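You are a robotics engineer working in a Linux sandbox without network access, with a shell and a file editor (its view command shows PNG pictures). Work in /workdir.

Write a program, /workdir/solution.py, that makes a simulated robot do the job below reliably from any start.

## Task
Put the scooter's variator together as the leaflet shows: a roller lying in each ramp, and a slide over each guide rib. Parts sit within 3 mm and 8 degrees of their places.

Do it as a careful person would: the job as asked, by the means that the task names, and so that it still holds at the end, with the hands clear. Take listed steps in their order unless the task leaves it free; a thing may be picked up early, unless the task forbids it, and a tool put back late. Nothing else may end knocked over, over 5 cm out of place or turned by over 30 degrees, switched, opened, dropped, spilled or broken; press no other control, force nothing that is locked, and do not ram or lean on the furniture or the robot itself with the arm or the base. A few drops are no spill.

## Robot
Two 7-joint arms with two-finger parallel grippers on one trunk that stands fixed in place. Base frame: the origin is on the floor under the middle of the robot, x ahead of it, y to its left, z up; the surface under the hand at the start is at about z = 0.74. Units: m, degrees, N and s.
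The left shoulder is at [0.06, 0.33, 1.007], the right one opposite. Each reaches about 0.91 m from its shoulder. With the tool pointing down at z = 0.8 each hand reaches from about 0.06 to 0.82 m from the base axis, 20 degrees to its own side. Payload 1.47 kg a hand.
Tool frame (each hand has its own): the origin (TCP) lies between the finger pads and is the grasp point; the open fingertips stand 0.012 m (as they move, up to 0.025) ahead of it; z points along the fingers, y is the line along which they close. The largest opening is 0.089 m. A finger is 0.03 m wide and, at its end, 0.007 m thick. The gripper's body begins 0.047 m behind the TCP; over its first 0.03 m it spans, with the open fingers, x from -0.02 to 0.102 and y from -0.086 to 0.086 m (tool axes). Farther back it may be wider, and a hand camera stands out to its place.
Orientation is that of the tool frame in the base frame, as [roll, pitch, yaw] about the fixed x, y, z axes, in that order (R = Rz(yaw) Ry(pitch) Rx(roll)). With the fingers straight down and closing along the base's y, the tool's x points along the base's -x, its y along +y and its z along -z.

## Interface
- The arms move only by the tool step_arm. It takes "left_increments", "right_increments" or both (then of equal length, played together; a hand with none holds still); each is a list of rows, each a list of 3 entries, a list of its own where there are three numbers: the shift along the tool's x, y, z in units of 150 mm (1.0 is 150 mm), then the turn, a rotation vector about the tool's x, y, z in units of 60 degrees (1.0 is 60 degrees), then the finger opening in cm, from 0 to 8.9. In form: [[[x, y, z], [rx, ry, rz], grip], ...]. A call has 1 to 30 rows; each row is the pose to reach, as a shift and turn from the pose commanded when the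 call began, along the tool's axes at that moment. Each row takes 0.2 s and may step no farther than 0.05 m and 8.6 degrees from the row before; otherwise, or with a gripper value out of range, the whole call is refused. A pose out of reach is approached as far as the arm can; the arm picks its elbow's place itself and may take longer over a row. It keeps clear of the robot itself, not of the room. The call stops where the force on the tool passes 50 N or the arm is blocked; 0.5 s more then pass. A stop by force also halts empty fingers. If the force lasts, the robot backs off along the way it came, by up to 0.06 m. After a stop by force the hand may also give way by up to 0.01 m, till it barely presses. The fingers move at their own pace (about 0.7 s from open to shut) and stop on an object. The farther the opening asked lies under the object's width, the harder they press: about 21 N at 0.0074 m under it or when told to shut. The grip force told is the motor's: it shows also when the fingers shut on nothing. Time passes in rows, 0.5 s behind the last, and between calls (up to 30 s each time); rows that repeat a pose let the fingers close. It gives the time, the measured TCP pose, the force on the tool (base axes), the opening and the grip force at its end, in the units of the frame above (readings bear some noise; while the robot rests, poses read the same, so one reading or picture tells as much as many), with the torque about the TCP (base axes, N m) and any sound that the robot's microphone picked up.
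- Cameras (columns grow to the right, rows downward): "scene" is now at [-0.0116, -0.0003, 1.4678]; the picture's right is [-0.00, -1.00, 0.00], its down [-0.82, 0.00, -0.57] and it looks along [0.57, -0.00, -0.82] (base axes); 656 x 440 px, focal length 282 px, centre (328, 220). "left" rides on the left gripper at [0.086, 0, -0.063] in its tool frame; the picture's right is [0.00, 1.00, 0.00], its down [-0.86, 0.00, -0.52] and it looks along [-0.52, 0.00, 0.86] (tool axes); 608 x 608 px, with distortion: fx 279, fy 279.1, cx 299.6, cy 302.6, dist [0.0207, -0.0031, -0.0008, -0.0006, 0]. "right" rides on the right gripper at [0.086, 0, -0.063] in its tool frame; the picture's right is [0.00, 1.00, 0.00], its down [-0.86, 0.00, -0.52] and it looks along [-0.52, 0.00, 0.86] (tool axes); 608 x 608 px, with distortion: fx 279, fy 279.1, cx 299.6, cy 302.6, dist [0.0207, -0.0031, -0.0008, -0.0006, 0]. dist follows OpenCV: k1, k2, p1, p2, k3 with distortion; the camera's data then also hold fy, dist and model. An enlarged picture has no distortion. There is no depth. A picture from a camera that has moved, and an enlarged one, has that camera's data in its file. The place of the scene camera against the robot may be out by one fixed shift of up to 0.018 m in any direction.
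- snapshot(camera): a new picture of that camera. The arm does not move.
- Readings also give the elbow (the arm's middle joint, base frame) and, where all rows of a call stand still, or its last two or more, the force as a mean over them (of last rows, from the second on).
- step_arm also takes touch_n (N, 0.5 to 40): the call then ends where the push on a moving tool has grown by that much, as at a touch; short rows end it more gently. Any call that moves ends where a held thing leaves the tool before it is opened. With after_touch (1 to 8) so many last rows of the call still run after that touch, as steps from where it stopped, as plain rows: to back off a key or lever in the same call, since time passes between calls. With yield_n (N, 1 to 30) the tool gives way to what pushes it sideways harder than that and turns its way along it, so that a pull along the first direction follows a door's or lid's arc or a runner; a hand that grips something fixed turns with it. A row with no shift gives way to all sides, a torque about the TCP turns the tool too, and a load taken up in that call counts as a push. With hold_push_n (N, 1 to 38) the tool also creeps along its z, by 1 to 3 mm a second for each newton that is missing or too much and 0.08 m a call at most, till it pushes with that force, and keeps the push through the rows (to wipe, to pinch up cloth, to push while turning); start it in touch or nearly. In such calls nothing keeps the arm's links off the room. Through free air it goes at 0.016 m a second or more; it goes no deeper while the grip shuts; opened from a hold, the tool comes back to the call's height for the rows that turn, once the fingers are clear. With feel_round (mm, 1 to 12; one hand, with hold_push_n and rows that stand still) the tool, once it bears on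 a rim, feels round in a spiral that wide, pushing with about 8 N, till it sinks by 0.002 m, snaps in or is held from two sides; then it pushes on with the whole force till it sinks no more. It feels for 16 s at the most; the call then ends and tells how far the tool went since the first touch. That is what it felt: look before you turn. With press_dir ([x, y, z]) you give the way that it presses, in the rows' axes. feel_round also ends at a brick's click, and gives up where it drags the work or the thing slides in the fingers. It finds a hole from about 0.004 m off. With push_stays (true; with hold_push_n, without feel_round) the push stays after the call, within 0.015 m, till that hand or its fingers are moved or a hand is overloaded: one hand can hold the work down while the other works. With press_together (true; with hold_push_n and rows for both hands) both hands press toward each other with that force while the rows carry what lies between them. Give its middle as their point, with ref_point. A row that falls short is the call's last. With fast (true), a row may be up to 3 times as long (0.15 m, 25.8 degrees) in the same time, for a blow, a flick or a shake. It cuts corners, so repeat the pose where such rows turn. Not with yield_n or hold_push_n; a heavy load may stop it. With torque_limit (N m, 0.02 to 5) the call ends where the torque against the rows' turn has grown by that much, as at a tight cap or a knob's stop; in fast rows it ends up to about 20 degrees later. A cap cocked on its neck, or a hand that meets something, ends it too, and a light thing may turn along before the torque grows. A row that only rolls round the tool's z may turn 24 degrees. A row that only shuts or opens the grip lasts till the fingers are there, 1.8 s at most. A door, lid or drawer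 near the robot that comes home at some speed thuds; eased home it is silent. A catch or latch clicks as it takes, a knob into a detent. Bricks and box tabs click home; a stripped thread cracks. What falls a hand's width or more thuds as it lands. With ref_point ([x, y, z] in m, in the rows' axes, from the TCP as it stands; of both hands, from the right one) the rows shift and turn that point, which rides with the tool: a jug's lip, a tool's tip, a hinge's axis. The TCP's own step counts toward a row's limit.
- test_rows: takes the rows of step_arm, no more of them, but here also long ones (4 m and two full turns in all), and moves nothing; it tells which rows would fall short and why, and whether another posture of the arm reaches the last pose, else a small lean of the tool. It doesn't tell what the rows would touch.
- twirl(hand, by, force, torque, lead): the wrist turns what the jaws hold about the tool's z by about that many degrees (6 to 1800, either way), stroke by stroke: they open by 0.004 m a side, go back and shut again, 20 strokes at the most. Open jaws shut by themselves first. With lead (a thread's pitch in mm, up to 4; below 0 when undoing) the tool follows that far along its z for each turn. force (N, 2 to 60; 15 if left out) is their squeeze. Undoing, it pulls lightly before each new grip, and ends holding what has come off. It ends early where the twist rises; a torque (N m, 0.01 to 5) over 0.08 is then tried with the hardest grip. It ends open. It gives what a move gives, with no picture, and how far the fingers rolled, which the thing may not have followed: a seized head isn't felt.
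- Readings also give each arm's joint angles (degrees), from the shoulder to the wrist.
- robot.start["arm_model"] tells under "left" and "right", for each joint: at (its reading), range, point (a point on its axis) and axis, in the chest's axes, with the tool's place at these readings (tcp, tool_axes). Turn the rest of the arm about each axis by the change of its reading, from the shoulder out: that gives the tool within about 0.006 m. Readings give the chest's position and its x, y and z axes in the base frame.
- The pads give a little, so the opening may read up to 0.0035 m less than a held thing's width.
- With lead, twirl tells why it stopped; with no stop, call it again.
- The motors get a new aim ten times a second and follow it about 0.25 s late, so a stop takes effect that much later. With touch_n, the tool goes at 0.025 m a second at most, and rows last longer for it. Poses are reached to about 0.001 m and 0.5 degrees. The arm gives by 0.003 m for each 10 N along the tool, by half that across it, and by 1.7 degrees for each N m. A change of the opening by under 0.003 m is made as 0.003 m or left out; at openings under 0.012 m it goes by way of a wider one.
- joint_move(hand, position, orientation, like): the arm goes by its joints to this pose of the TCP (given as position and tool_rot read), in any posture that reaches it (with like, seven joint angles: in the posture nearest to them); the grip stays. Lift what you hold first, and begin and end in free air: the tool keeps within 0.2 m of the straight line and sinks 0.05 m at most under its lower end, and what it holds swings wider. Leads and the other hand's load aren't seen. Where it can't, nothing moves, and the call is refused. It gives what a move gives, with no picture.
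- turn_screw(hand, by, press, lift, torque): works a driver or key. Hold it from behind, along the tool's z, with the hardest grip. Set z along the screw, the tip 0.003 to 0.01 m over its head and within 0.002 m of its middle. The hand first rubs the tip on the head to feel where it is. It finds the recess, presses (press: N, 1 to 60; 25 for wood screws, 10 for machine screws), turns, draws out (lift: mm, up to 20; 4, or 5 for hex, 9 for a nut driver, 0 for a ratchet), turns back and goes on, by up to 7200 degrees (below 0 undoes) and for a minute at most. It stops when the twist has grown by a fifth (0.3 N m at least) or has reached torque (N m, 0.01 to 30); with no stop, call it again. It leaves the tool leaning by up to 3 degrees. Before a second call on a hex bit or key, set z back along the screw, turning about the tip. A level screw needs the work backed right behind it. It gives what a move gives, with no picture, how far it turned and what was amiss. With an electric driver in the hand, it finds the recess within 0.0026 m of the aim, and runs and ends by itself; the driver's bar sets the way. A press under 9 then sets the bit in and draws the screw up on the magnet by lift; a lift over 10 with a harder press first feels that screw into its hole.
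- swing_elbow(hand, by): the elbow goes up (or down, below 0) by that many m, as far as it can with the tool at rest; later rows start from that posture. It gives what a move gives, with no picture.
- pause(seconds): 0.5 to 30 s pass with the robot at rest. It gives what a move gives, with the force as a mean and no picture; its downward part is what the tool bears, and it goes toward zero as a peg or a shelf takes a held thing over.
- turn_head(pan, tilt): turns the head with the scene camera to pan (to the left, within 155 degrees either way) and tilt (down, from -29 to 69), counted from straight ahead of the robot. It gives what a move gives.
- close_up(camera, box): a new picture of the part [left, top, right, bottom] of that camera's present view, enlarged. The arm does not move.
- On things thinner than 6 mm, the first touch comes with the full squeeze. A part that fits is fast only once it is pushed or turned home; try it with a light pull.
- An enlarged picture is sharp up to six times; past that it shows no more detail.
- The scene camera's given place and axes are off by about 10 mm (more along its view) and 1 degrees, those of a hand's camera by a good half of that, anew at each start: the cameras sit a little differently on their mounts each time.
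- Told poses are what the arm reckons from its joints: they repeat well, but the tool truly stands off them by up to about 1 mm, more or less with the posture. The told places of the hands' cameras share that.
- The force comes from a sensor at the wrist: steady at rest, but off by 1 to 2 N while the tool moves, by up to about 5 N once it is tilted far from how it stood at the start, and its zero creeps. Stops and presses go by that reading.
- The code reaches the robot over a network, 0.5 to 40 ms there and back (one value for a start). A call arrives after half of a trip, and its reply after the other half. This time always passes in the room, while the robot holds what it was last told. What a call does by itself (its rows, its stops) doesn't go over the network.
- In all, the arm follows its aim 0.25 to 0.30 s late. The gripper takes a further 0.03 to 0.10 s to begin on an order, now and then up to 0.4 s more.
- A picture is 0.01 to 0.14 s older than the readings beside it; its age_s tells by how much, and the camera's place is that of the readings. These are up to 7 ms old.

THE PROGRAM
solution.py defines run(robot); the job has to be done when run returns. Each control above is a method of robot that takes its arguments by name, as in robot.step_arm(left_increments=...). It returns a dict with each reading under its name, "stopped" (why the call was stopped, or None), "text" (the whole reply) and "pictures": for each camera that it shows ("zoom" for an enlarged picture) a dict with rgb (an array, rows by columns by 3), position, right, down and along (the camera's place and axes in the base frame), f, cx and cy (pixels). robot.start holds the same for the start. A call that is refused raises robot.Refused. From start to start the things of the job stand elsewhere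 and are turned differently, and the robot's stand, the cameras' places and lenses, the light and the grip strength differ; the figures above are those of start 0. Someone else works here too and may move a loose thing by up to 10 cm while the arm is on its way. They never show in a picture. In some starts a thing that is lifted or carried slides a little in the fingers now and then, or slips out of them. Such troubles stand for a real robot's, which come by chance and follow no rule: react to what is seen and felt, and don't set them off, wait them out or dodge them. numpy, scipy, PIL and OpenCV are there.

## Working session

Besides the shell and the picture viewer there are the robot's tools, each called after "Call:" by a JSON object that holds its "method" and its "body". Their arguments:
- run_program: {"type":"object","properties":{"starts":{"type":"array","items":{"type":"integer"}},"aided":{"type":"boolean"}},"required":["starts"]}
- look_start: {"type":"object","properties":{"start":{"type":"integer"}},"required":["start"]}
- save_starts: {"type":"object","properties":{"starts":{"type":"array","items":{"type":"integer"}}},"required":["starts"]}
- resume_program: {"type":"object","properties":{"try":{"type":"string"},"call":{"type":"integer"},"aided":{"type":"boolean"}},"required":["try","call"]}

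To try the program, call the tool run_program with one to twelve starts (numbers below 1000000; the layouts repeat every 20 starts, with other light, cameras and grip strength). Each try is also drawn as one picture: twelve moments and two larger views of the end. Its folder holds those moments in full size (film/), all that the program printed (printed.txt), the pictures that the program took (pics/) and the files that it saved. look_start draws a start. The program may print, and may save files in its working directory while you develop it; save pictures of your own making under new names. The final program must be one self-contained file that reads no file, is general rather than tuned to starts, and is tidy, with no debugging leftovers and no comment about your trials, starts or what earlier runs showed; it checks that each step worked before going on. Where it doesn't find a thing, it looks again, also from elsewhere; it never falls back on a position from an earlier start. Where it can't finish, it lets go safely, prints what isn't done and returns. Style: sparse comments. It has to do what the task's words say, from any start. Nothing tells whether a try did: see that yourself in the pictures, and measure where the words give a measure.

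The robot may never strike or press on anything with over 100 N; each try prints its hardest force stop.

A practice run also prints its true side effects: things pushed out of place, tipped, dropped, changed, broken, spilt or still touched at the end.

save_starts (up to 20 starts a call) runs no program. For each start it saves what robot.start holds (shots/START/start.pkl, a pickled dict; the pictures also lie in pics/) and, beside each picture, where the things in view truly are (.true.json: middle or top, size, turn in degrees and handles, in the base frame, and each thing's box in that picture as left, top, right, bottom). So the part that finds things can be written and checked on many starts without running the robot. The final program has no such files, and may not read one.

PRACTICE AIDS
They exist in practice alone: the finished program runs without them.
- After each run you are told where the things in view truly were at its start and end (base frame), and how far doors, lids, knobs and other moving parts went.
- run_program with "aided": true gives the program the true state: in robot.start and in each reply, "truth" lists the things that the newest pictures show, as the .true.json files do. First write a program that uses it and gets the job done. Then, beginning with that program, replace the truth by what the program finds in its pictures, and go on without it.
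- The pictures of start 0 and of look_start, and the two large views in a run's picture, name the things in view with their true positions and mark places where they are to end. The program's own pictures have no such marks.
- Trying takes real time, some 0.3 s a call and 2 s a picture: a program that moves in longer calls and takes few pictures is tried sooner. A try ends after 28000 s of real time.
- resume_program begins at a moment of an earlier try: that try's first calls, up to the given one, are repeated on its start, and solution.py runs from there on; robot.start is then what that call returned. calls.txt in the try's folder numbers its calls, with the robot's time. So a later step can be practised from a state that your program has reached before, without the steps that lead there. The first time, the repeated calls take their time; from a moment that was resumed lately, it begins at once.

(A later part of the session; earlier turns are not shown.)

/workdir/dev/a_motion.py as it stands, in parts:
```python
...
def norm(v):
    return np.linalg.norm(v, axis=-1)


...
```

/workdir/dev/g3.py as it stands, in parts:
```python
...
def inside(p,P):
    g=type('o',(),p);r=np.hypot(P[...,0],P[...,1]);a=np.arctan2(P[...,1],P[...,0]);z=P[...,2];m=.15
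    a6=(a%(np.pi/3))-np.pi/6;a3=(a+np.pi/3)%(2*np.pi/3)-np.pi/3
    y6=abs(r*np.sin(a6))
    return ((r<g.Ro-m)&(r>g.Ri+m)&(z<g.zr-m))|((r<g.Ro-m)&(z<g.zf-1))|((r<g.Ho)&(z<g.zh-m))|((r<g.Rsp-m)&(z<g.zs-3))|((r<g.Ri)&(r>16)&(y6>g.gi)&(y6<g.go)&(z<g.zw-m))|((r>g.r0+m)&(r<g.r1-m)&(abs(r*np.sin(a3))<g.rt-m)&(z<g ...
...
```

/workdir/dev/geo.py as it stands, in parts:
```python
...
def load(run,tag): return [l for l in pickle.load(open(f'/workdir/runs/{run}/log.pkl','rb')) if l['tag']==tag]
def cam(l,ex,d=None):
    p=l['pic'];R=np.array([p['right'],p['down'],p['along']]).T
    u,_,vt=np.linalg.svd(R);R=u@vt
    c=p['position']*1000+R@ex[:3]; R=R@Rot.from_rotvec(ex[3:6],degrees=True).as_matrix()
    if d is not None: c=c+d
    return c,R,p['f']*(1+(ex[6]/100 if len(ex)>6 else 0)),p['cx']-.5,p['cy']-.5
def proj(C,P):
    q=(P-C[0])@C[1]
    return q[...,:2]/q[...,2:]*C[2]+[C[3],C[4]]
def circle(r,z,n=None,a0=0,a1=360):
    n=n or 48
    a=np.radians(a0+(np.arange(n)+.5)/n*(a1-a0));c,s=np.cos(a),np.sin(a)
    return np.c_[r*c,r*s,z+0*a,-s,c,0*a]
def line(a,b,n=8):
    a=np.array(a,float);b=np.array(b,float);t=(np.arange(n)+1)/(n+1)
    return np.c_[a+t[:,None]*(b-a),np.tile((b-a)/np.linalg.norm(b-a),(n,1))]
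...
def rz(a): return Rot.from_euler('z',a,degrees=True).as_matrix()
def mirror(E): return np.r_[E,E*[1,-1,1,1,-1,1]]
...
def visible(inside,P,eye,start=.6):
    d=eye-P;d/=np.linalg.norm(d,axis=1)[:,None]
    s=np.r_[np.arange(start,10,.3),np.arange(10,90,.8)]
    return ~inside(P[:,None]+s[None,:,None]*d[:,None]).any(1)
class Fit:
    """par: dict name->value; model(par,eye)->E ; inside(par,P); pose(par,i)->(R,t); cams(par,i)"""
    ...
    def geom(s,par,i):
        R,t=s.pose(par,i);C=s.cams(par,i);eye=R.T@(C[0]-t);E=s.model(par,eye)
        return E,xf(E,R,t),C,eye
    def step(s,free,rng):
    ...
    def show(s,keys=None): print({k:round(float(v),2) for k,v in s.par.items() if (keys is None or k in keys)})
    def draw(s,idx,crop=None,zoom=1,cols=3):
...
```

```bash
cd /workdir; sed 's/array//g; s/  */ /g' runs/005_start0/printed.txt | grep -v '^v ' | head -40
```

```text
mv left 3.5 (([-0.3, 0.6, 0.1]), ([ 0.1, 0.2, -0.1])) [ 48. -22. -12. 150. -5. 52. -109.] [0.2 0.3 0.2] 88.8 0.0 
pause left 4.5 (([-0.3, 0.4, 0.1]), ([-0.1, -0. , -0. ])) [ 48. -22. -12. 150. -5. 52. -109.] [ 0.1 -0.1 0. ] 88.8 0.1 
pause left 5.5 (([-0.3, 0.4, 0.1]), ([-0.1, -0. , -0. ])) [ 48. -22. -12. 150. -5. 52. -109.] [ 0.1 -0.2 0. ] 88.8 0.0 
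pause left 6.5 (([-0.3, 0.4, 0.1]), ([-0.1, -0. , -0. ])) [ 48. -22. -12. 150. -5. 52. -109.] [ 0.1 -0.2 0. ] 88.8 0.1 
corr left 7.2 (([ 0.5, -0.5, 0.3]), ([-0.1, 0.1, 0. ])) [ 48. -21. -12. 149. -5. 52. -109.] [-0.2 0.1 -0.2] 88.8 0.1 
pause left 8.2 (([ 0.5, -0.5, 0.3]), ([-0.1, -0. , -0. ])) [ 48. -21. -12. 149. -5. 52. -109.] [-0.2 0. -0.3] 88.8 0.0 
[ 36.54 -21.06 0. 149.57 0. 51.49 -113.48] [0.0288, 0.381, 1.2991]
swing left 9.1 (([ 0.5, -0.5, 0.3]), ([-0.1, -0. , -0. ])) [ 48. -21. -12. 149. -5. 52. -109.] [-0.2 -0.1 -0.2] 88.8 0.1 
[0.0288, 0.381, 1.2991]
touch 89 88.8 [330. 129.8 752.8] [-0.6 0.5 1. ] stopped in row 23 (left hand): the force on the tool changed by as much as was asked; the commanded pose now lies on the row's line, as far along as the tool got
touch 60 60.0 [330.2 130. 761.7] [-0.6 0.1 0.9] stopped in row 14 (left hand): the force on the tool changed by as much as was asked; the commanded pose now lies on the row's line, as far along as the tool got
touch 40 40.0 [330.3 130. 764.8] [-0.4 0.4 0.6] stopped in row 11 (left hand): the force on the tool changed by as much as was asked; the commanded pose now lies on the row's line, as far along as the tool got
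touch 25 24.8 [330.2 129.9 765.7] [-0.1 0.1 0.2] stopped in row 8 (left hand): the force on the tool changed by as much as was asked; the commanded pose now lies on the row's line, as far along as the tool got
touch 14 14.0 [330.6 129.9 765.9] [-0.5 -0.1 0.2] stopped in row 9 (left hand): the force on the tool changed by as much as was asked; the commanded pose now lies on the row's line, as far along as the tool got
touch 0 0.0 [329.7 129.8 764.9] [ 0.1 -0.5 0.2] stopped in row 9 (left hand): the force on the tool changed by as much as was asked; the commanded pose now lies on the row's line, as far along as the tool got
no reach 60 -35 300 [ 63.8 67.37 0. 26.81 -29.58 104.93 -59.11]
no reach 298 -30 210 [-15.37 -36.61 0. 175.49 45.05 43.59 68.52]
mv right 133.2 (([-0.2, -0.5, -1.2]), ([ 0.4, -0.5, 0.4])) [ 68. -24. -30. 149. -16. 53. -100.] [-0.4 -0.2 0. ] 88.8 0.1 
pause right 134.3 (([ 0.6, -0.2, -0.9]), ([ 0.1, -0.4, 0.3])) [ 68. -24. -30. 149. -16. 53. -100.] [-0.1 0.1 0.2] 88.8 0.1 
pause right 135.3 (([ 0.6, -0.2, -0.9]), ([ 0.1, -0.5, 0.3])) [ 68. -24. -30. 149. -16. 53. -100.] [-0.2 -0.2 -0.1] 88.8 0.2 
pause right 136.3 (([ 0.6, -0.2, -0.9]), ([ 0.1, -0.4, 0.3])) [ 68. -24. -30. 149. -16. 53. -100.] [-0.1 0.3 -0.1] 88.8 0.1 
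corr right 137.0 (([-0.5, -0.3, 0. ]), ([-0.1, 0.2, -0.3])) [ 68. -24. -31. 149. -15. 53. -102.] [0. 0.3 0. ] 88.8 0.0 
pause right 138.0 (([-0.4, -0.4, -0.1]), ([-0.1, 0.2, -0.2])) [ 68. -24. -31. 149. -15. 53. -102.] [-0.1 0.2 -0.1] 88.8 0.1 
[ 36.51 -21.14 0. 149.63 0. 51.51 -113.46] [0.055, -0.415, 1.2919]
swing right 139.4 (([-0.6, -0.2, -0.3]), ([-0.1, -0.1, -0.1])) [ 37. -21. -0. 150. -0. 51. -113.] [-0.7 -0.2 -0.4] 88.8 0.1 
[0.014, -0.3639, 1.2991]
touch 89 88.8 [ 330.6 -129.7 752.7] [-0.4 -0.2 1.1] stopped in row 24 (right hand): the force on the tool changed by as much as was asked; the commanded pose now lies on the row's line, as far along as the tool got
touch 60 60.0 [ 330.1 -129.9 761.3] [ 0. -0.4 0.5] stopped in row 14 (right hand): the force on the tool changed by as much as was asked; the commanded pose now lies on the row's line, as far along as the tool got
touch 40 40.0 [ 330.1 -129.5 764.4] [0. 0. 1.1] stopped in row 10 (right hand): the force on the tool changed by as much as was asked; the commanded pose now lies on the row's line, as far along as the tool got
touch 25 24.8 [ 330.5 -129.5 765.6] [ 0. -0.5 0.7] stopped in row 9 (right hand): the force on the tool changed by as much as was asked; the commanded pose now lies on the row's line, as far along as the tool got
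touch 14 14.0 [ 330.2 -130.2 765.5] [ 0.1 0.3 -0.2] stopped in row 10 (right hand): the force on the tool changed by as much as was asked; the commanded pose now lies on the row's line, as far along as the tool got
touch 0 0.0 [ 330.4 -130.5 764.9] [ 0. -0.2 0.5] stopped in row 9 (right hand): the force on the tool changed by as much as was asked; the commanded pose now lies on the row's line, as far along as the tool got
```

```bash
cd /workdir/dev; cat > g4.py <<'E'
from geo import *
import g3
V=load('005_start0','Hleft')+load('005_start0','Hright');nl=len(load('005_start0','Hleft'))
par=pickle.load(open('h.pkl','rb'));par={k:v for k,v in par.items() if k[:2]!='d_'}
par.update(Ro=50.5,Ri=48,zr=45,Ho=15.5,zc=29,Rk=56,zk=22,yaw=-90)
for k in range(7): par[f'f{k}']=0
for i in range(len(V)):
    for k in range(3): par[f'd_{i}.{k}']=0
cams=lambda p,i:cam(V[i],np.array([p[f'{"e" if i<nl else "f"}{k}'] for k in range(7)]),np.array([p[f'd_{i}.{k}'] for k in range(3)]))
if __name__=='__main__':
    F=Fit(V,par,g3.model,g3.inside,g3.pose,cams,dict(d=.05,e6=.1))
    # coarse search of the right camera's shift
    sh=[]
    for i in range(len(V)):
        E,W,C,eye=F.geom(par,i);uv=proj(C,W[:,:3]);t=proj(C,W[:,:3]+.01*W[:,3:])-uv;t/=np.linalg.norm(t,axis=1)[:,None]
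        ok=visible(lambda P:g3.inside(par,P),E[:,:3],eye);uv=uv[ok];t=t[ok]
        g=cv2.GaussianBlur(F.imgs[i].mean(2),(0,0),1.5);gy,gx=np.gradient(g);best=(0,)
        for du in range(-60,61,2):
            for dv in range(-60,61,2):
                q=np.clip(uv+[du,dv],0,607).astype(int);s=np.minimum(abs(-gx[q[:,1],q[:,0]]*t[:,1]+gy[q[:,1],q[:,0]]*t[:,0]),6).mean()
                best=max(best,(s,du,dv))
        sh.append(proj(C,np.array([537,-35,782.]))+best[1:])
    ks=[f'{c}{k}' for c in 'ef' for k in range(6)]
    def res(x):
        p=dict(par);p.update(zip(ks,x));return np.concatenate([proj(cams(p,i),np.array([537,-35,782.]))-sh[i] for i in range(len(V))]+[x/np.tile([5,5,5,.5,.5,.5],2)])
    o=least_squares(res,np.zeros(12),loss='soft_l1');print(o.x,o.fun.round(0));par.update(zip(ks,o.x))
    base=[k for k in par if k not in('hz','e6','f6','bx') and k[:2]!='d_']
    for r in (8,5): F.step(ks,r)
    for r in (5,4): F.step(base,r)
    for r in (3,2): F.step(base+[k for k in par if k[:2]=='d_'],r)
    F.show(base);print(np.array([par[k] for k in par if k[:2]=='d_']).reshape(-1,3).T)
    F.draw([0,4,8,nl,nl+8,nl+9]);pickle.dump(F.par,open('h2.pkl','wb'))
E
time python3 g4.py
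```

```text
[ -7.08  -0.16   4.87  -0.63  -0.09   0.09   5.95   5.08 -11.73   0.24  -1.23   0.01] [-2.  1.  0. -0.  0.  0.  0.  0.  1. -1. -1.  0.  0.  3.  0. -1. -0. -1. -9.  0. -2.  0.  0.  5.  1.  5. -8.  4. 11. -3.  4. -0. -0. -8.  8. -5. -3. -0. -1.
 -0.  1. -1. -0.  0.  1.  1. -2.  0. -2.  0.]
rng 8 n 13857 med 1.735 in1 0.31
rng 5 n 13447 med 1.435 in1 0.37
rng 5 n 13454 med 0.93 in1 0.52
rng 4 n 13242 med 0.73 in1 0.6
rng 3 n 12680 med 0.441 in1 0.69
rng 2 n 12003 med 0.379 in1 0.74
{'hx': 536.9, 'hy': -35.44, 'yaw': -90.07, 'e0': -7.1, 'e1': -0.22, 'e2': 4.65, 'e3': -0.69, 'e4': -0.07, 'e5': 0.3, 'Ro': 50.46, 'Ri': 47.58, 'zr': 46.19, 'Hi': 12.04, 'Ho': 15.28, 'zh': 41.69, 'gi': 8.65, 'go': 9.87, 'zw': 41.01, 'r0': 38.95, 'r1': 50.51, 'rt': 2.08, 'rtt': 0.86, 'zt': 61.11, 'zt2': 58.08, 'Rs': 5.49, 'zs': 71.1, 'Rsp': 6.98, 'Rk': 56.01, 'zk': 24.03, 'zc': 30.11, 'by': 74.89, 'zb': 7.67, 'rf': 29.5, 'zf': 30.52, 'f0': 4.31, 'f1': 4.79, 'f2': -12.3, 'f3': 0.07, 'f4': -0.83, 'f5': -0.08}
[[ 0.04  0.08  0.11 -0.03 -0.22  0.05 -0.01  0.04  0.11 -0.05 -0.06 -0.09  0.    0.06  0.08  0.   -0.09  0.01 -0.03]
 [-0.06  0.07 -0.07  0.12  0.04  0.18  0.06  0.14 -0.03  0.03 -0.11 -0.15 -0.13  0.05 -0.03 -0.06  0.   -0.04 -0.01]
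 [ 0.02  0.04 -0.04  0.05 -0.06 -0.02  0.08 -0.02 -0.06 -0.04 -0.    0.07  0.15  0.   -0.    0.   -0.01 -0.07 -0.07]]
real	0m51.793s
user	0m57.254s
sys	0m0.585s
```

View /tmp/m.png

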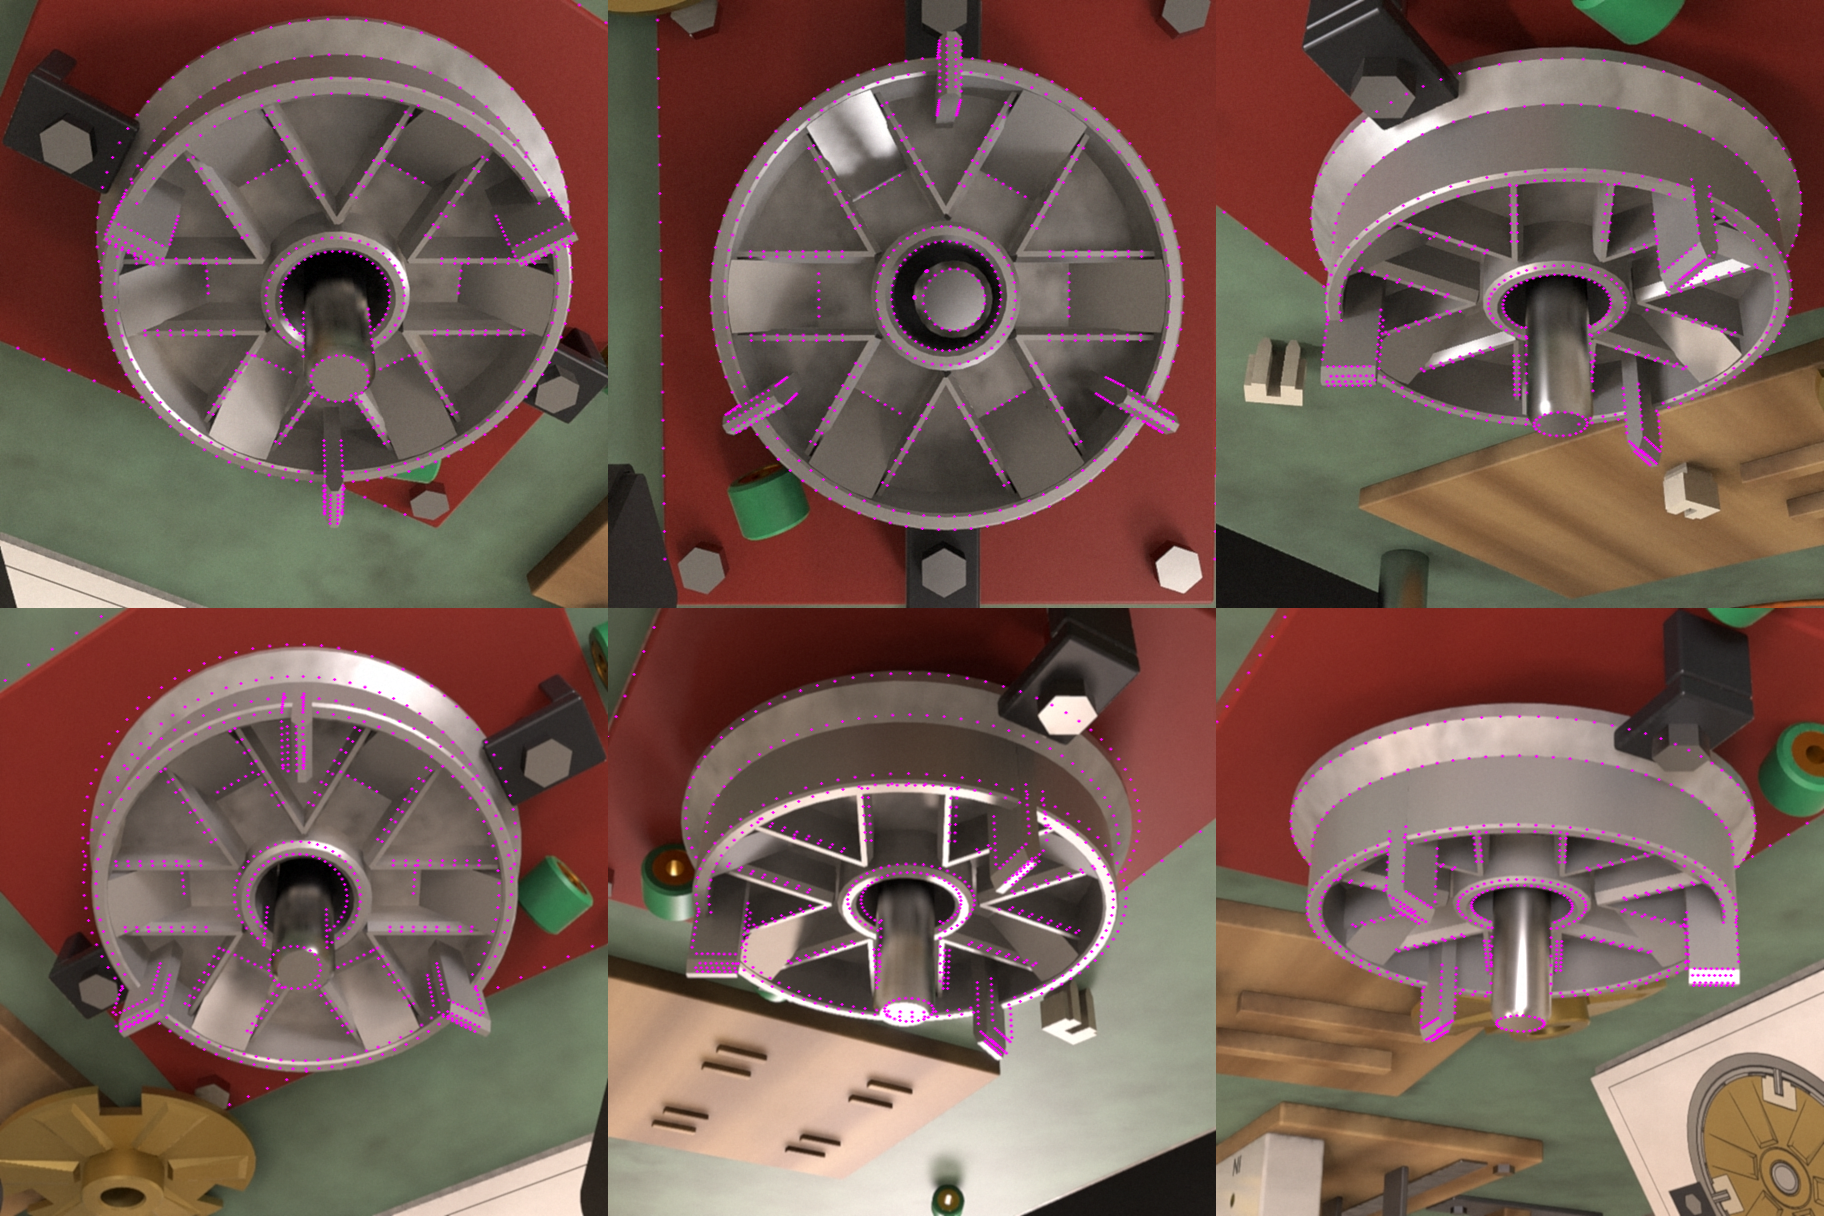

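```bash
cd /workdir/dev; cat > g5.py <<'E'
from geo import *
import g3,io,contextlib
V=load('005_start0','Hright')
par=pickle.load(open('h2.pkl','rb'));par={k:v for k,v in par.items() if k[:2]!='d_'}
cams=lambda p,i:cam(V[i],np.array([p[f'f{k}'] for k in range(7)]))
ks=[f'f{k}' for k in range(6)]
par.update(f0=1,f1=3.5,f2=0,f4=-.3)
F=Fit(V,par,g3.model,g3.inside,g3.pose,cams)
for r in (12,12,8,8,5,3,2): F.step(ks,r)
F.step(ks+['hx','hy','hz','yaw'],2);F.show(ks+['hx','hy','hz','yaw'])
F.step([k for k in par if k[0]!='e' and k not in('hz','bx')],2);F.show()
E
python3 g5.py
python3 - <<'E'
from geo import *
ims=[l['pic']['rgb'][100:500,130:530,::-1] for l in load('005_start0','S')+load('005_start0','R')[:5]]
cv2.imwrite('/tmp/m.png',np.vstack([np.hstack(ims[k:k+4]) for k in (0,4,8)]))
E
```

```text
rng 12 n 6667 med 3.313 in1 0.17
rng 12 n 6985 med 3.127 in1 0.17
rng 8 n 6951 med 2.44 in1 0.21
rng 8 n 7158 med 2.344 in1 0.22
rng 5 n 6826 med 1.814 in1 0.29
rng 3 n 6117 med 1.397 in1 0.37
rng 2 n 5541 med 1.105 in1 0.46
rng 2 n 5614 med 0.929 in1 0.52
{'hx': 536.96, 'hy': -35.23, 'hz': 739.68, 'yaw': -89.87, 'f0': 2.18, 'f1': 4.92, 'f2': -12.13, 'f3': 0.18, 'f4': -0.41, 'f5': -0.18}
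rng 2 n 5670 med 0.639 in1 0.62
{'hx': 537.05, 'hy': -35.04, 'hz': 739.68, 'yaw': -89.91, 'e0': -7.1, 'e1': -0.22, 'e2': 4.65, 'e3': -0.69, 'e4': -0.07, 'e5': 0.3, 'e6': 0.0, 'Ro': 50.44, 'Ri': 47.57, 'zr': 45.83, 'Hi': 11.98, 'Ho': 15.3, 'zh': 41.35, 'gi': 8.62, 'go': 9.87, 'zw': 40.64, 'r0': 38.97, 'r1': 50.55, 'rt': 2.08, 'rtt': 0.87, 'zt': 60.85, 'zt2': 57.8, 'Rs': 5.52, 'zs': 71.03, 'Rsp': 6.99, 'Rk': 56.0, 'zk': 23.85, 'zc': 29.95, 'bx': 90.0, 'by': 74.79, 'zb': 7.1, 'rf': 29.49, 'zf': 29.99, 'f0': 2.19, 'f1': 4.76, 'f2': -13.62, 'f3': 0.19, 'f4': -0.38, 'f5': -0.1, 'f6': 0.59}
```

View /tmp/m.png

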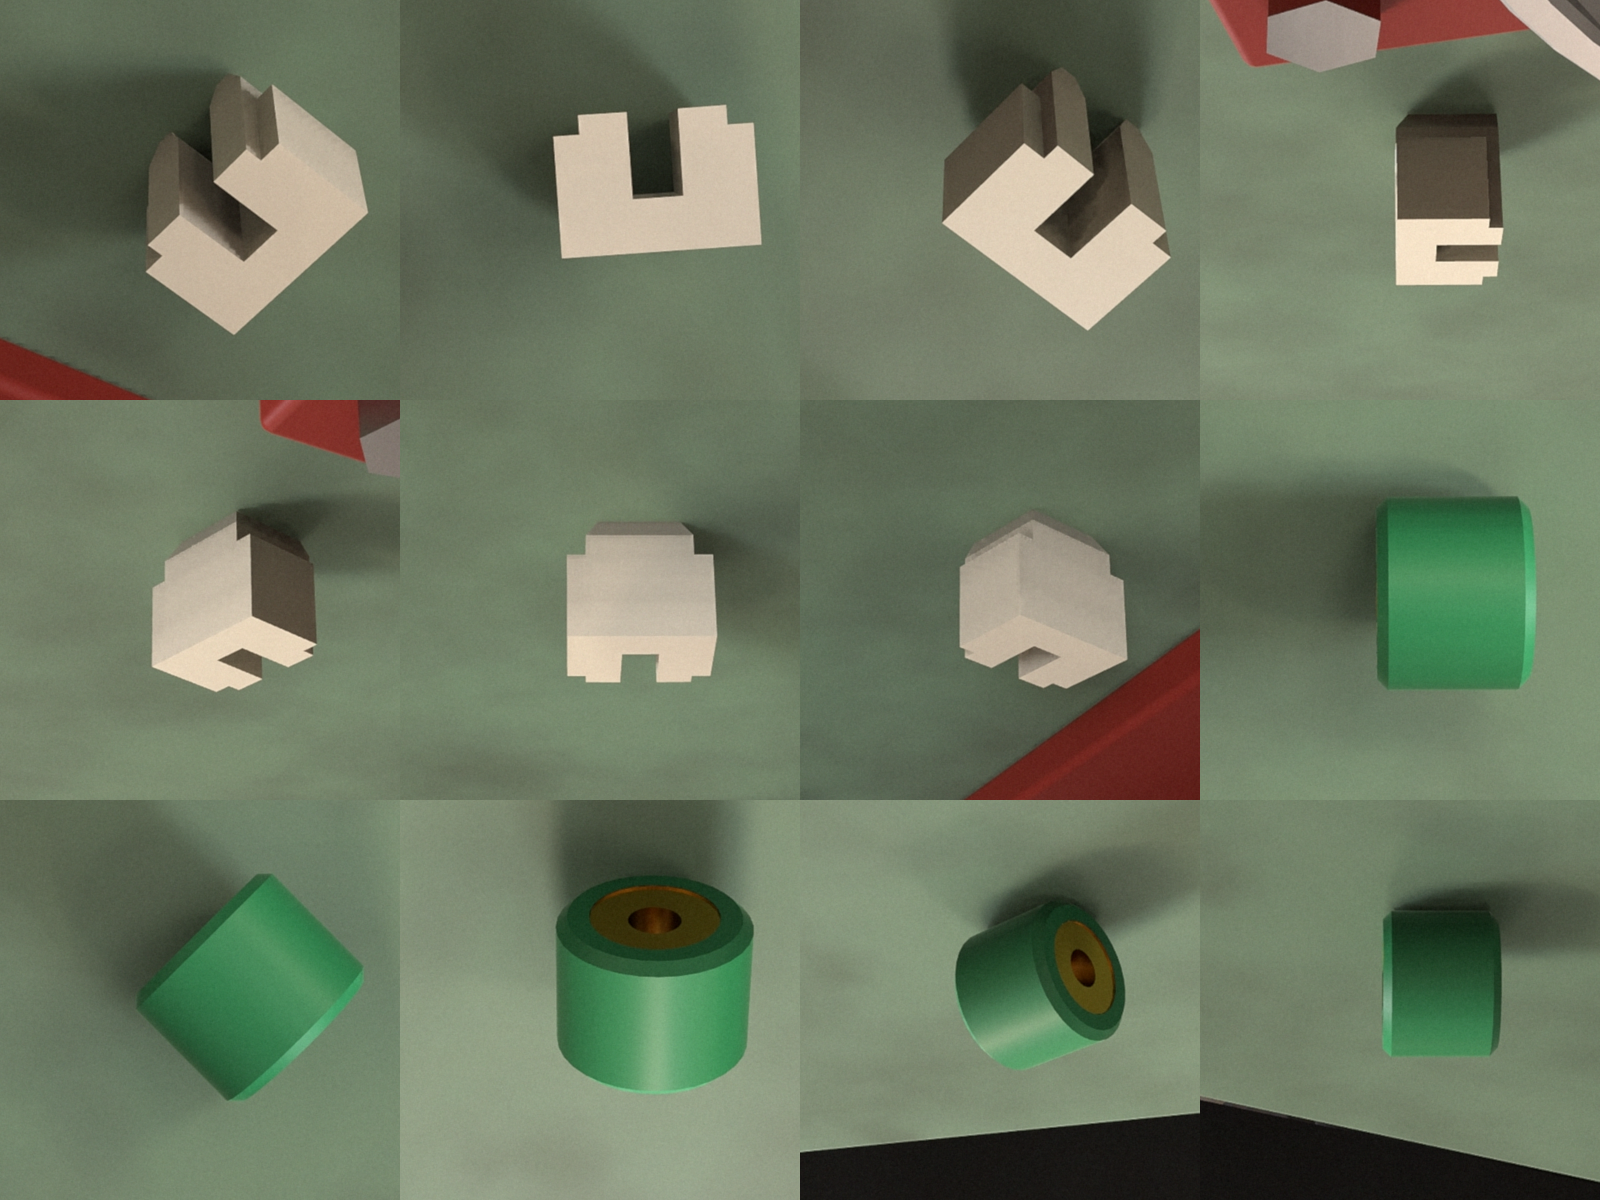

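```bash
cd /workdir/dev; cat > g5.py <<'E'
from geo import *
import g3,io,contextlib
par=pickle.load(open('h2.pkl','rb'));par={k:v for k,v in par.items() if k[:2]!='d_'}
ks=[f'f{k}' for k in range(6)]
par.update(hx=537,hy=-35,yaw=-90)
for run,tag,init in (('005','Hright',[2.2,4.9,-12.1,.18,-.4,-.18]),('005','Hleft',[-7.1,-.2,4.65,-.7,-.07,.3])):
  for l in load(run+'_start0',tag):
    cams=lambda p,i:cam(l,np.array([p[f'f{k}'] for k in range(7)]))
    p=dict(par);p.update(zip(ks,init))
    F=Fit([l],p,g3.model,g3.inside,g3.pose,cams)
    E,W,C,eye=F.geom(p,0);uv=proj(C,W[:,:3]);t=proj(C,W[:,:3]+.01*W[:,3:])-uv;t/=np.linalg.norm(t,axis=1)[:,None]
    ok=visible(lambda P:g3.inside(par,P),E[:,:3],eye);uv=uv[ok];t=t[ok]
    g=cv2.GaussianBlur(F.imgs[0].mean(2),(0,0),1.5);gy,gx=np.gradient(g);best=(0,)
    for du in range(-20,21,1):
        for dv in range(-20,21,1):
            q=np.clip(uv+[du,dv]+.5,0,607).astype(int);s=np.minimum(abs(-gx[q[:,1],q[:,0]]*t[:,1]+gy[q[:,1],q[:,0]]*t[:,0]),6).mean()
            best=max(best,(s,du,dv))
    d=np.linalg.norm(eye-[0,0,40]);p['f0']-=best[1]*d/C[2];p['f1']-=best[2]*d/C[2]
    o=io.StringIO()
    with contextlib.redirect_stdout(o):
        for r in (8,8,5,5,3,3,2,2): F.step(ks,r)
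    C=cams(p,0);C0=cam(l,np.array(init));H=np.array([537,-35,780.])
    print(tag,np.array([p[k] for k in ks]),o.getvalue().split('\n')[-2][12:],'H seen',C0[1]@C[1].T@(H-C[0])+C0[0]-H,l['q'].round(0),round(d))
E
python3 g5.py
```

```text
Hright [  2.06   3.69 -13.13   0.1   -0.55  -0.08] med 0.214 in1 0.9 H seen [ 1.47 -0.11 -0.4 ] [  33.   21.    0.  104.   -0.   55. -117.] 201
Hright [  2.08   3.49 -12.98   0.03  -0.54  -0.07] med 0.228 in1 0.89 H seen [ 1.26  0.38 -0.48] [  36.   10.    4.  100.   -1.   71. -110.] 342
Hright [  3.42   4.4  -12.68   0.04  -0.64  -0.12] med 0.208 in1 0.88 H seen [-0.13 -0.42 -0.81] [ 36.  39.  -7.  67.   5.  74. -61.] 274
Hright [  2.26   4.34 -12.69   0.02  -0.39  -0.  ] med 0.231 in1 0.86 H seen [-0.09  0.05 -0.72] [ 45.  12.  -5. 109.   1.  60. -50.] 274
Hright [  2.6    4.59 -13.47   0.15  -0.54  -0.03] med 0.146 in1 0.98 H seen [ 0.02 -0.25 -1.37] [  22.   18.   -1.  119.   47.   41. -106.] 172
Hright [  3.47   3.72 -13.45   0.11  -0.36  -0.03] med 0.151 in1 0.92 H seen [-0.91  1.49 -1.32] [ 51.   0. -13. 129. -36.  31.  66.] 272
Hright [  3.87   3.93 -13.28   0.01  -0.43   0.01] med 0.222 in1 0.93 H seen [-0.95  1.6  -0.79] [ 44.  25. -14. 101.   7.  55.  27.] 192
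Hright [  2.72   3.59 -14.03   0.3   -0.33   0.03] med 0.213 in1 0.91 H seen [ 0.79  2.51 -0.74] [ 54.  22. -27. 104.  12.  56. 112.] 212
Hright [  3.45   4.33 -13.6    0.24  -0.35   0.07] med 0.331 in1 0.81 H seen [ 0.41  2.22 -0.13] [ 29.  28. -17.  95.  35.  69.  57.] 231
Hright [  2.9    5.12 -12.02   0.19  -0.52  -0.13] med 0.334 in1 0.71 H seen [-0.12  0.08 -0.11] [ 60.  42.  -0.  71. -30.  87. -53.] 312
Hleft [-7.29  0.29  4.77 -0.62  0.07  0.31] med 0.188 in1 0.91 H seen [-0.09 -0.34 -0.03] [  46.   29.  -10.   93.    5.   59. -115.] 185
Hleft [-7.45  0.33  4.93 -0.66  0.06  0.3 ] med 0.202 in1 0.88 H seen [-0.18 -0.53  0.06] [  51.   20.   -7.   86.    3.   74. -106.] 326
Hleft [-8.13  0.22  4.87 -0.67  0.11  0.27] med 0.222 in1 0.88 H seen [-0.28 -0.18 -0.17] [ 43.  54. -16.  43.  13.  84. -59.] 260
Hleft [-7.44  0.15  4.84 -0.72 -0.    0.27] med 0.201 in1 0.91 H seen [-0.06 -0.54 -0.01] [ 62.  22. -19.  96.   8.  64. -49.] 256
Hleft [-7.24  0.35  4.86 -0.66  0.04  0.28] med 0.12 in1 0.98 H seen [ 0.16 -0.45  0.19] [  36.   23.   -9.  113.   50.   40. -100.] 156
Hleft [-7.56 -0.38  4.74 -0.7  -0.11  0.25] med 0.105 in1 0.92 H seen [-0.2  -0.62  0.1 ] [ 97.  14. -55. 120. -19.  31.  60.] 256
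Hleft [-7.53 -0.34  4.36 -0.73 -0.09  0.22] med 0.178 in1 0.92 H seen [-0.19 -0.5  -0.22] [ 61.  35. -31.  90.  20.  61.  25.] 175
Hleft [-6.83 -0.45  4.22 -0.61 -0.1   0.17] med 0.245 in1 0.87 H seen [-0.15 -0.71 -0.06] [ 75.  38. -50.  92.  31.  65. 107.] 196
Hleft [-7.14 -0.26  4.36 -0.62 -0.06  0.12] med 0.185 in1 0.8 H seen [-0.23 -0.39  0.17] [ 48.  36. -35.  88.  47.  74.  58.] 215
```

```bash
cd /workdir/dev; cat > g6.py <<'E'
from geo import *
EXT={'left':np.array([-7.3,0,4.65,-.66,-.02,.25]),'right':np.array([3,4,-13.3,.1,-.47,-.03])}
CAMR=np.array([[0,1,0],[-.8562,0,-.5167],[-.5167,0,.8562]]).T
V=load('005_start0','Fleft')+load('005_start0','Fright')
A=pickle.load(open('/workdir/runs/005_start0/log.pkl','rb'))
print(np.median([l['R'].T@(l['pic']['position']-l['p'])*1000 for l in A],0),np.mean([l['R'].T@l['pic']['along'] for l in A],0)*1000)
def toolcam(l):
    ex=EXT[l['hand']];p=l['pic']
    return np.array([86,0,-63])+CAMR@ex[:3],CAMR@Rot.from_rotvec(ex[3:6],degrees=True).as_matrix(),p['f'],p['cx']-.5,p['cy']-.5
if __name__=='__main__':
    ims=[]
    for i in (0,4,6,9,11,13):
        l=V[i];im=np.clip((l['pic']['rgb'][...,::-1]/255.)**.6*330,0,255).astype('u1').copy();C=toolcam(l)
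        tip=np.interp(l['gap']*1000,[0,14,25,40,60,88.8],[25,25.8,25.8,24.8,61.7-40,12.8])
        for x in (-15,15):
          for y in(0,7):
            for z in (0,-20,-40):
              for s in(-1,1):
                u=proj(C,np.array([x,s*(l['gap']*500+y),tip+z]));cv2.circle(im,tuple(u.round().astype(int)),2,(255,0,255),-1)
        ims.append(im)
    cv2.imwrite('/tmp/m.png',np.vstack([np.hstack(ims[:3]),np.hstack(ims[3:])]))
E
python3 g6.py
```

```text
[ 86.37   0.16 -62.85] [-517.23    0.    855.85]
```

View /tmp/m.png

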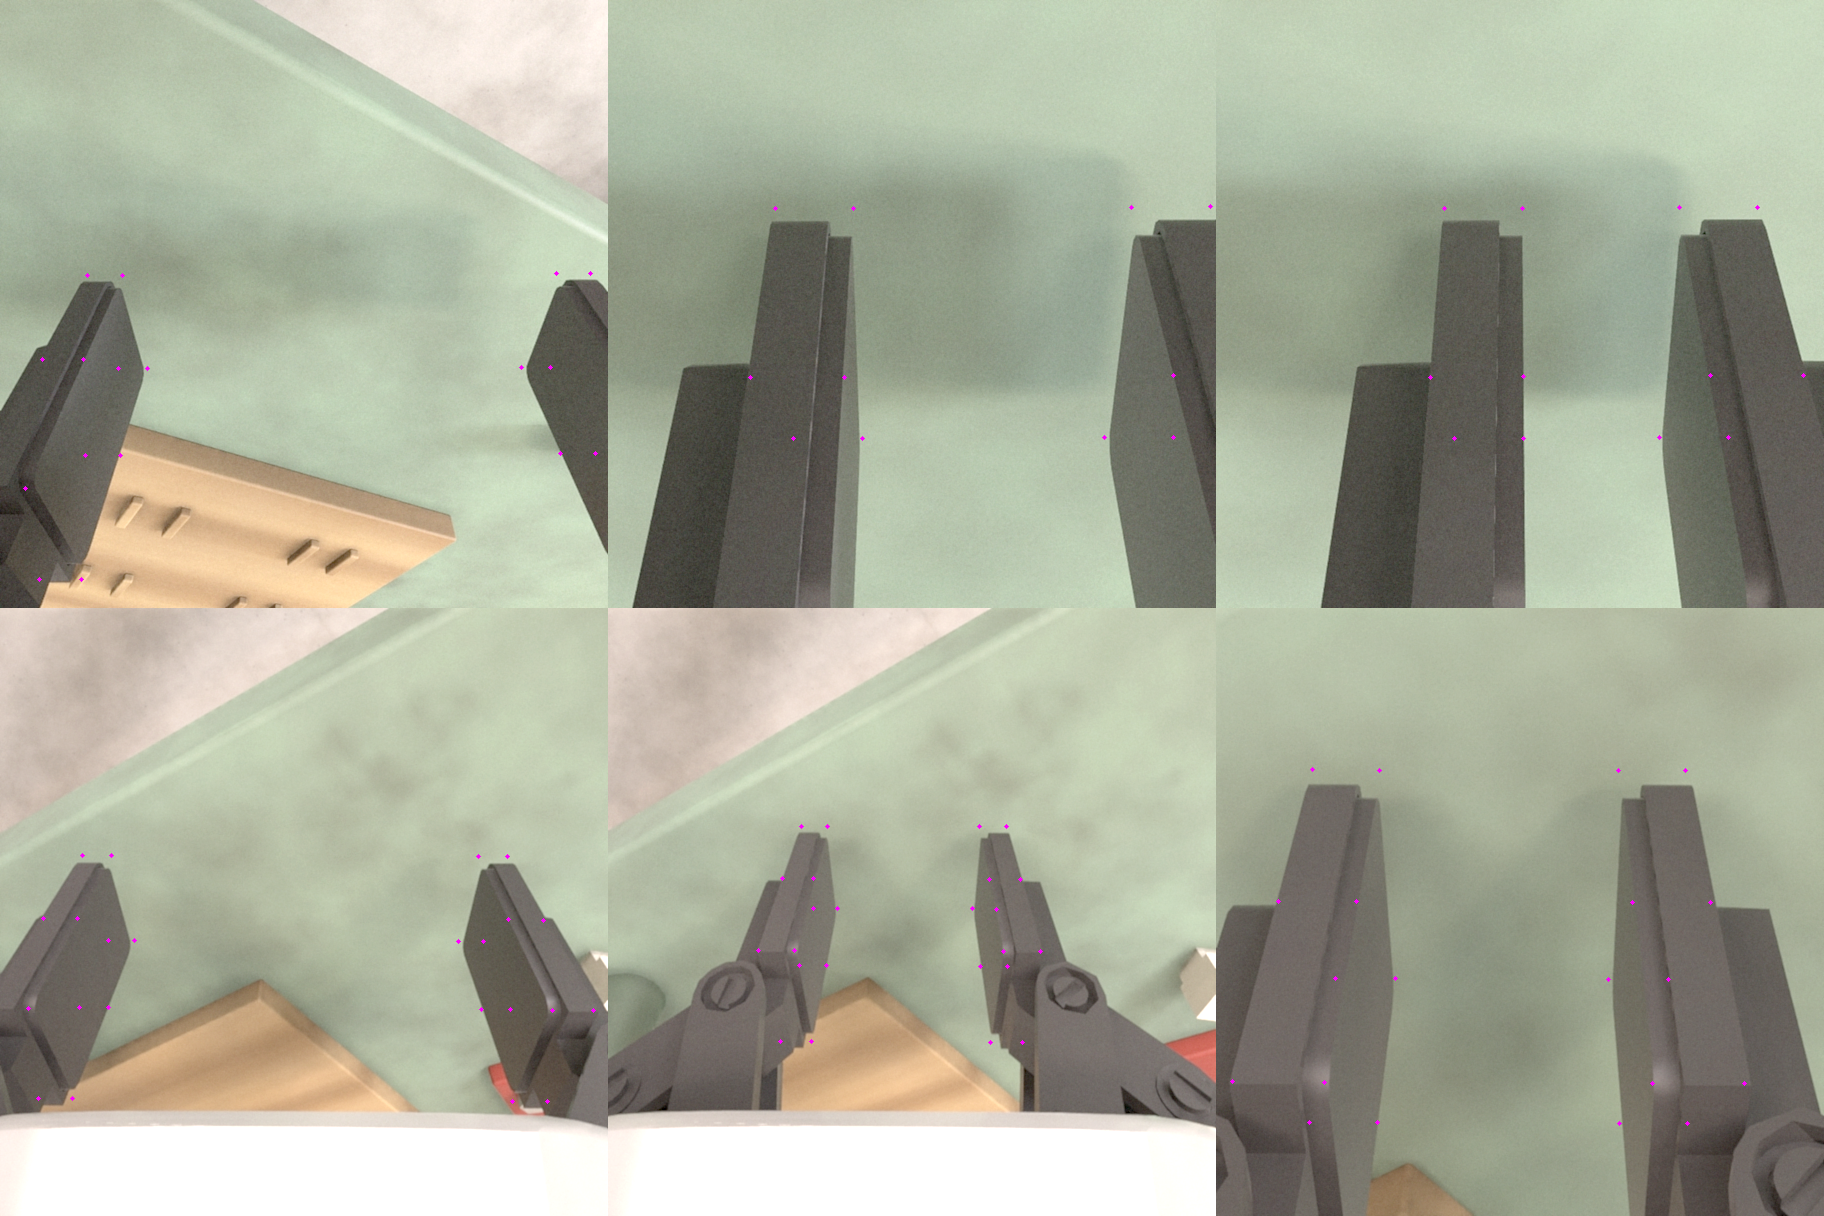

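```bash
cd /workdir/dev; python3 - <<'E'
from geo import *
for s in range(0,20,3):
    d=pickle.load(open(f'../shots/{s}/start.pkl','rb'))
    for h in ('left','right'):
        R=Rot.from_euler('xyz',d[h+'_tool_rot'],degrees=True).as_matrix();p=d['pictures'][h]
        print(s,R.T@(p['position']-d[h+'_position'])*1000,R.T@p['along']*1000,p['f'],p['cx'],p['cy'],end=' | ')
    print(d['pictures']['scene']['f'])
E
cat > g7.py <<'E'
from g6 import *
par=dict(hw=14.5,pw=13.5,y0=0.2,y1=2,y2=7,y3=13,bz=-14,bw=9,pz=-1,fz=-40)
gaps=[0,14,25,40,60,88.8]
for g,t in zip(gaps,[24,25,25,24,21,12]): par[f't{g}']=t
def shape(p,i):
    g=V[i]['gap']*1000;return g/2,p['t%s'%min(gaps,key=lambda a:abs(a-g))]
class FF(Fit):
    def geom(s,p,i):
        g=type('o',(),p);h,t=shape(p,i)
        E=np.r_[line([g.hw,g.y2,-3],[g.hw,g.y2,-18]),line([g.hw,g.y1,0],[g.hw,g.y2,0],5),line([g.pw,g.y0,g.pz],[g.pw,g.y1,g.pz],2),
         line([-12,g.y0,g.pz],[12,g.y0,g.pz]),line([-g.pw,g.y0,-4],[-g.pw,g.y0,-36]),line([g.pw,g.y0,-4],[g.pw,g.y0,-36]),line([g.bw,9,g.bz],[g.bw,g.y3,g.bz],4),line([g.bw,g.y3,g.bz],[g.bw,g.y3,-34]),line([g.hw,g.y1,g.fz],[g.hw,g.y2,g.fz],4)]
        E=mirror(E+[0,h,t,0,0,0])
        s.inside=lambda p,P:(abs(P[...,0])<g.pw-.3)&(abs(P[...,1])>h+g.y0+.05)&(abs(P[...,1])<h+g.y2-.2)&(P[...,2]<t+g.pz-.3)&(P[...,2]>t-39)
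        C=toolcam(V[i]);C=(C[0]+[.3,0,.15]+[p[V[i]['hand']+k] for k in 'xyz'],)+C[1:]
        return E,E,C,C[0]
for h in('left','right'):
    for k in 'xyz': par[h+k]=0
F=FF(V,par,None,None,None,None,dict(leftx=.01,lefty=.01,leftz=.01))
for r in (8,6,4,3,2,2): F.step(list(par),r)
F.show();F.draw([0,4,13])
E
python3 g7.py
cat > g8.py <<'E'
from geo import *
from g6 import EXT
import sys
V=load('005_start0','S')
par=dict(x=431,y=34,z=740,yaw=-103,H=17,x1=6.1,xh=4.4,xs=-1.2,ys=2.25,yb=6.6,yh=9,zh=6,zc=2,cy=1.5,cx=1.5,ci=1,zi=2)
for i in range(len(V)):
    for k in range(3): par[f'd_{i}.{k}']=0
def poly(pts,n=4): return np.concatenate([line(a,b,n) for a,b in zip(pts[:-1],pts[1:])])
def model(p,eye):
    g=type('o',(),p);x0=-g.x1
    return mirror(np.r_[poly([[x0,0,g.H],[x0,g.yh,g.H],[g.xh,g.yh,g.H],[g.xh,g.yb,g.H],[g.x1,g.yb,g.H],[g.x1,g.ys,g.H],[g.xs,g.ys,g.H],[g.xs,0,g.H]]),
      poly([[x0,g.yh,g.H],[x0,g.yh,g.zh],[g.xh,g.yh,g.zh],[g.xh,g.yh,g.H]]),poly([[x0,g.yh,g.zh],[x0,g.yb,g.zh],[x0,g.yb,g.zc],[x0+g.cx,g.yb-g.cy,0],[x0+g.cx,0,0]]),
      poly([[x0+g.cx,g.yb-g.cy,0],[g.x1,g.yb-g.cy,0],[g.x1,g.yb,g.zc],[g.x1,g.yb,g.H]]),poly([[g.x1,g.yb-g.cy,0],[g.x1,g.ys+g.ci,0],[g.x1,g.ys,g.zi],[g.x1,g.ys,g.H]]),poly([[x0,0,g.zc],[x0,g.yb,g.zc],[g.x1,g.yb,g.zc]]),line([g.xh,g.yh,g.zh],[g.xh,g.yb,g.zh],3)])
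def inside(p,P):
    g=type('o',(),p);x,y,z=P[...,0],abs(P[...,1]),P[...,2];m=.05
    return (x>-g.x1+m)&(z<g.H-m)&~((x>g.xs-m)&(y<g.ys+m))&(((x<g.xh-m)&(y<g.yh-m)&(z>g.zh+m))|((x<g.x1-m)&(y<g.yb-m)&(z>g.zc-.5)))
F=Fit(V,par,model,inside,lambda p,i:(rz(p['yaw']),np.array([p['x'],p['y'],p['z']])),lambda p,i:cam(V[i],EXT['left'],np.array([p[f'd_{i}.{k}'] for k in range(3)])),dict(d=.1))
for r in (12,8): F.step([k for k in par if k in('x','y','z','yaw') or k[:2]=='d_'],r)
for r in (8,6,4,3,2,2): F.step(list(par),r)
F.show([k for k in par if k[:2]!='d_']);im=cv2.imread('/tmp/m.png');F.draw([0,2,3,4,5,6],crop=304,cols=6);cv2.imwrite('/tmp/m.png',np.vstack([im,cv2.imread('/tmp/m.png')]))
E
python3 g8.py
```

```text
0 [ 86.89   0.34 -63.25] [-516.7    -0.21  856.2 ] 279.0 299.6 302.6 | 0 [ 85.9    0.21 -62.7 ] [-518.      0.01  855.4 ] 279.0 299.6 302.6 | 281.6
3 [ 85.7    0.35 -62.9 ] [-516.3   -0.   856.5] 279.0 299.6 302.6 | 3 [ 85.7  -0.2 -62.5] [-516.7    0.9  856.2] 279.0 299.6 302.6 | 299.5
6 [ 85.6  -0.3 -62.9] [-518.1     0.39  855.3 ] 279.0 299.6 302.6 | 6 [ 86.29  -0.35 -62.85] [-518.01   -0.69  855.41] 279.0 299.6 302.6 | 308.2
9 [ 85.99  -0.5  -63.15] [-515.81   -0.3   856.7 ] 279.0 299.6 302.6 | 9 [ 86.4   -0.25 -62.6 ] [-516.9   -1.3  856. ] 279.0 299.6 302.6 | 257.0
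12 [ 86.69  -0.15 -62.95] [-517.41   -0.61  855.8 ] 279.0 299.6 302.6 | 12 [ 86.7    0.45 -62.4 ] [-518.2    0.   855.3] 279.0 299.6 302.6 | 322.4
15 [ 86.1   -0.59 -63.2 ] [-516.9    -0.99  856.1 ] 279.0 299.6 302.6 | 15 [ 86.4  -0.4 -62.5] [-518.1   -0.5  855.3] 279.0 299.6 302.6 | 338.8
18 [ 86.4  -0.3 -63. ] [-517.8   -0.2  855.6] 279.0 299.6 302.6 | 18 [ 86.39   0.2  -62.75] [-516.11    0.1   856.6 ] 279.0 299.6 302.6 | 284.3
[ 86.37   0.16 -62.85] [-517.23    0.    855.85]
rng 8 n 1542 med 0.54 in1 0.66
rng 6 n 1472 med 0.478 in1 0.71
rng 4 n 1446 med 0.426 in1 0.74
rng 3 n 1400 med 0.391 in1 0.75
rng 2 n 1343 med 0.351 in1 0.77
rng 2 n 1337 med 0.349 in1 0.77
{'hw': 16.2, 'pw': 13.98, 'y0': -0.02, 'y1': 2.0, 'y2': 6.97, 'y3': 12.94, 'bz': -10.59, 'bw': 9.79, 'pz': 0.83, 'fz': -39.21, 't0': 22.32, 't14': 23.17, 't25': 23.09, 't40': 22.1, 't60': 19.14, 't88.8': 10.44, 'leftx': 0.0, 'lefty': 0.01, 'leftz': 0.0, 'rightx': 0.07, 'righty': -0.18, 'rightz': 0.94}
[ 86.37   0.16 -62.85] [-517.23    0.    855.85]
rng 12 n 754 med 1.096 in1 0.45
rng 8 n 757 med 0.971 in1 0.51
rng 8 n 759 med 0.155 in1 0.93
rng 6 n 775 med 0.144 in1 0.95
rng 4 n 772 med 0.137 in1 0.97
rng 3 n 772 med 0.134 in1 0.97
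rng 2 n 771 med 0.137 in1 0.97
rng 2 n 770 med 0.134 in1 0.97
{'x': 430.58, 'y': 33.7, 'z': 740.35, 'yaw': -103.39, 'H': 16.62, 'x1': 6.25, 'xh': 4.55, 'xs': -1.45, 'ys': 2.23, 'yb': 6.56, 'yh': 8.84, 'zh': 5.54, 'zc': 2.78, 'cy': 1.55, 'cx': 1.51, 'ci': 1.05, 'zi': 2.8}
```

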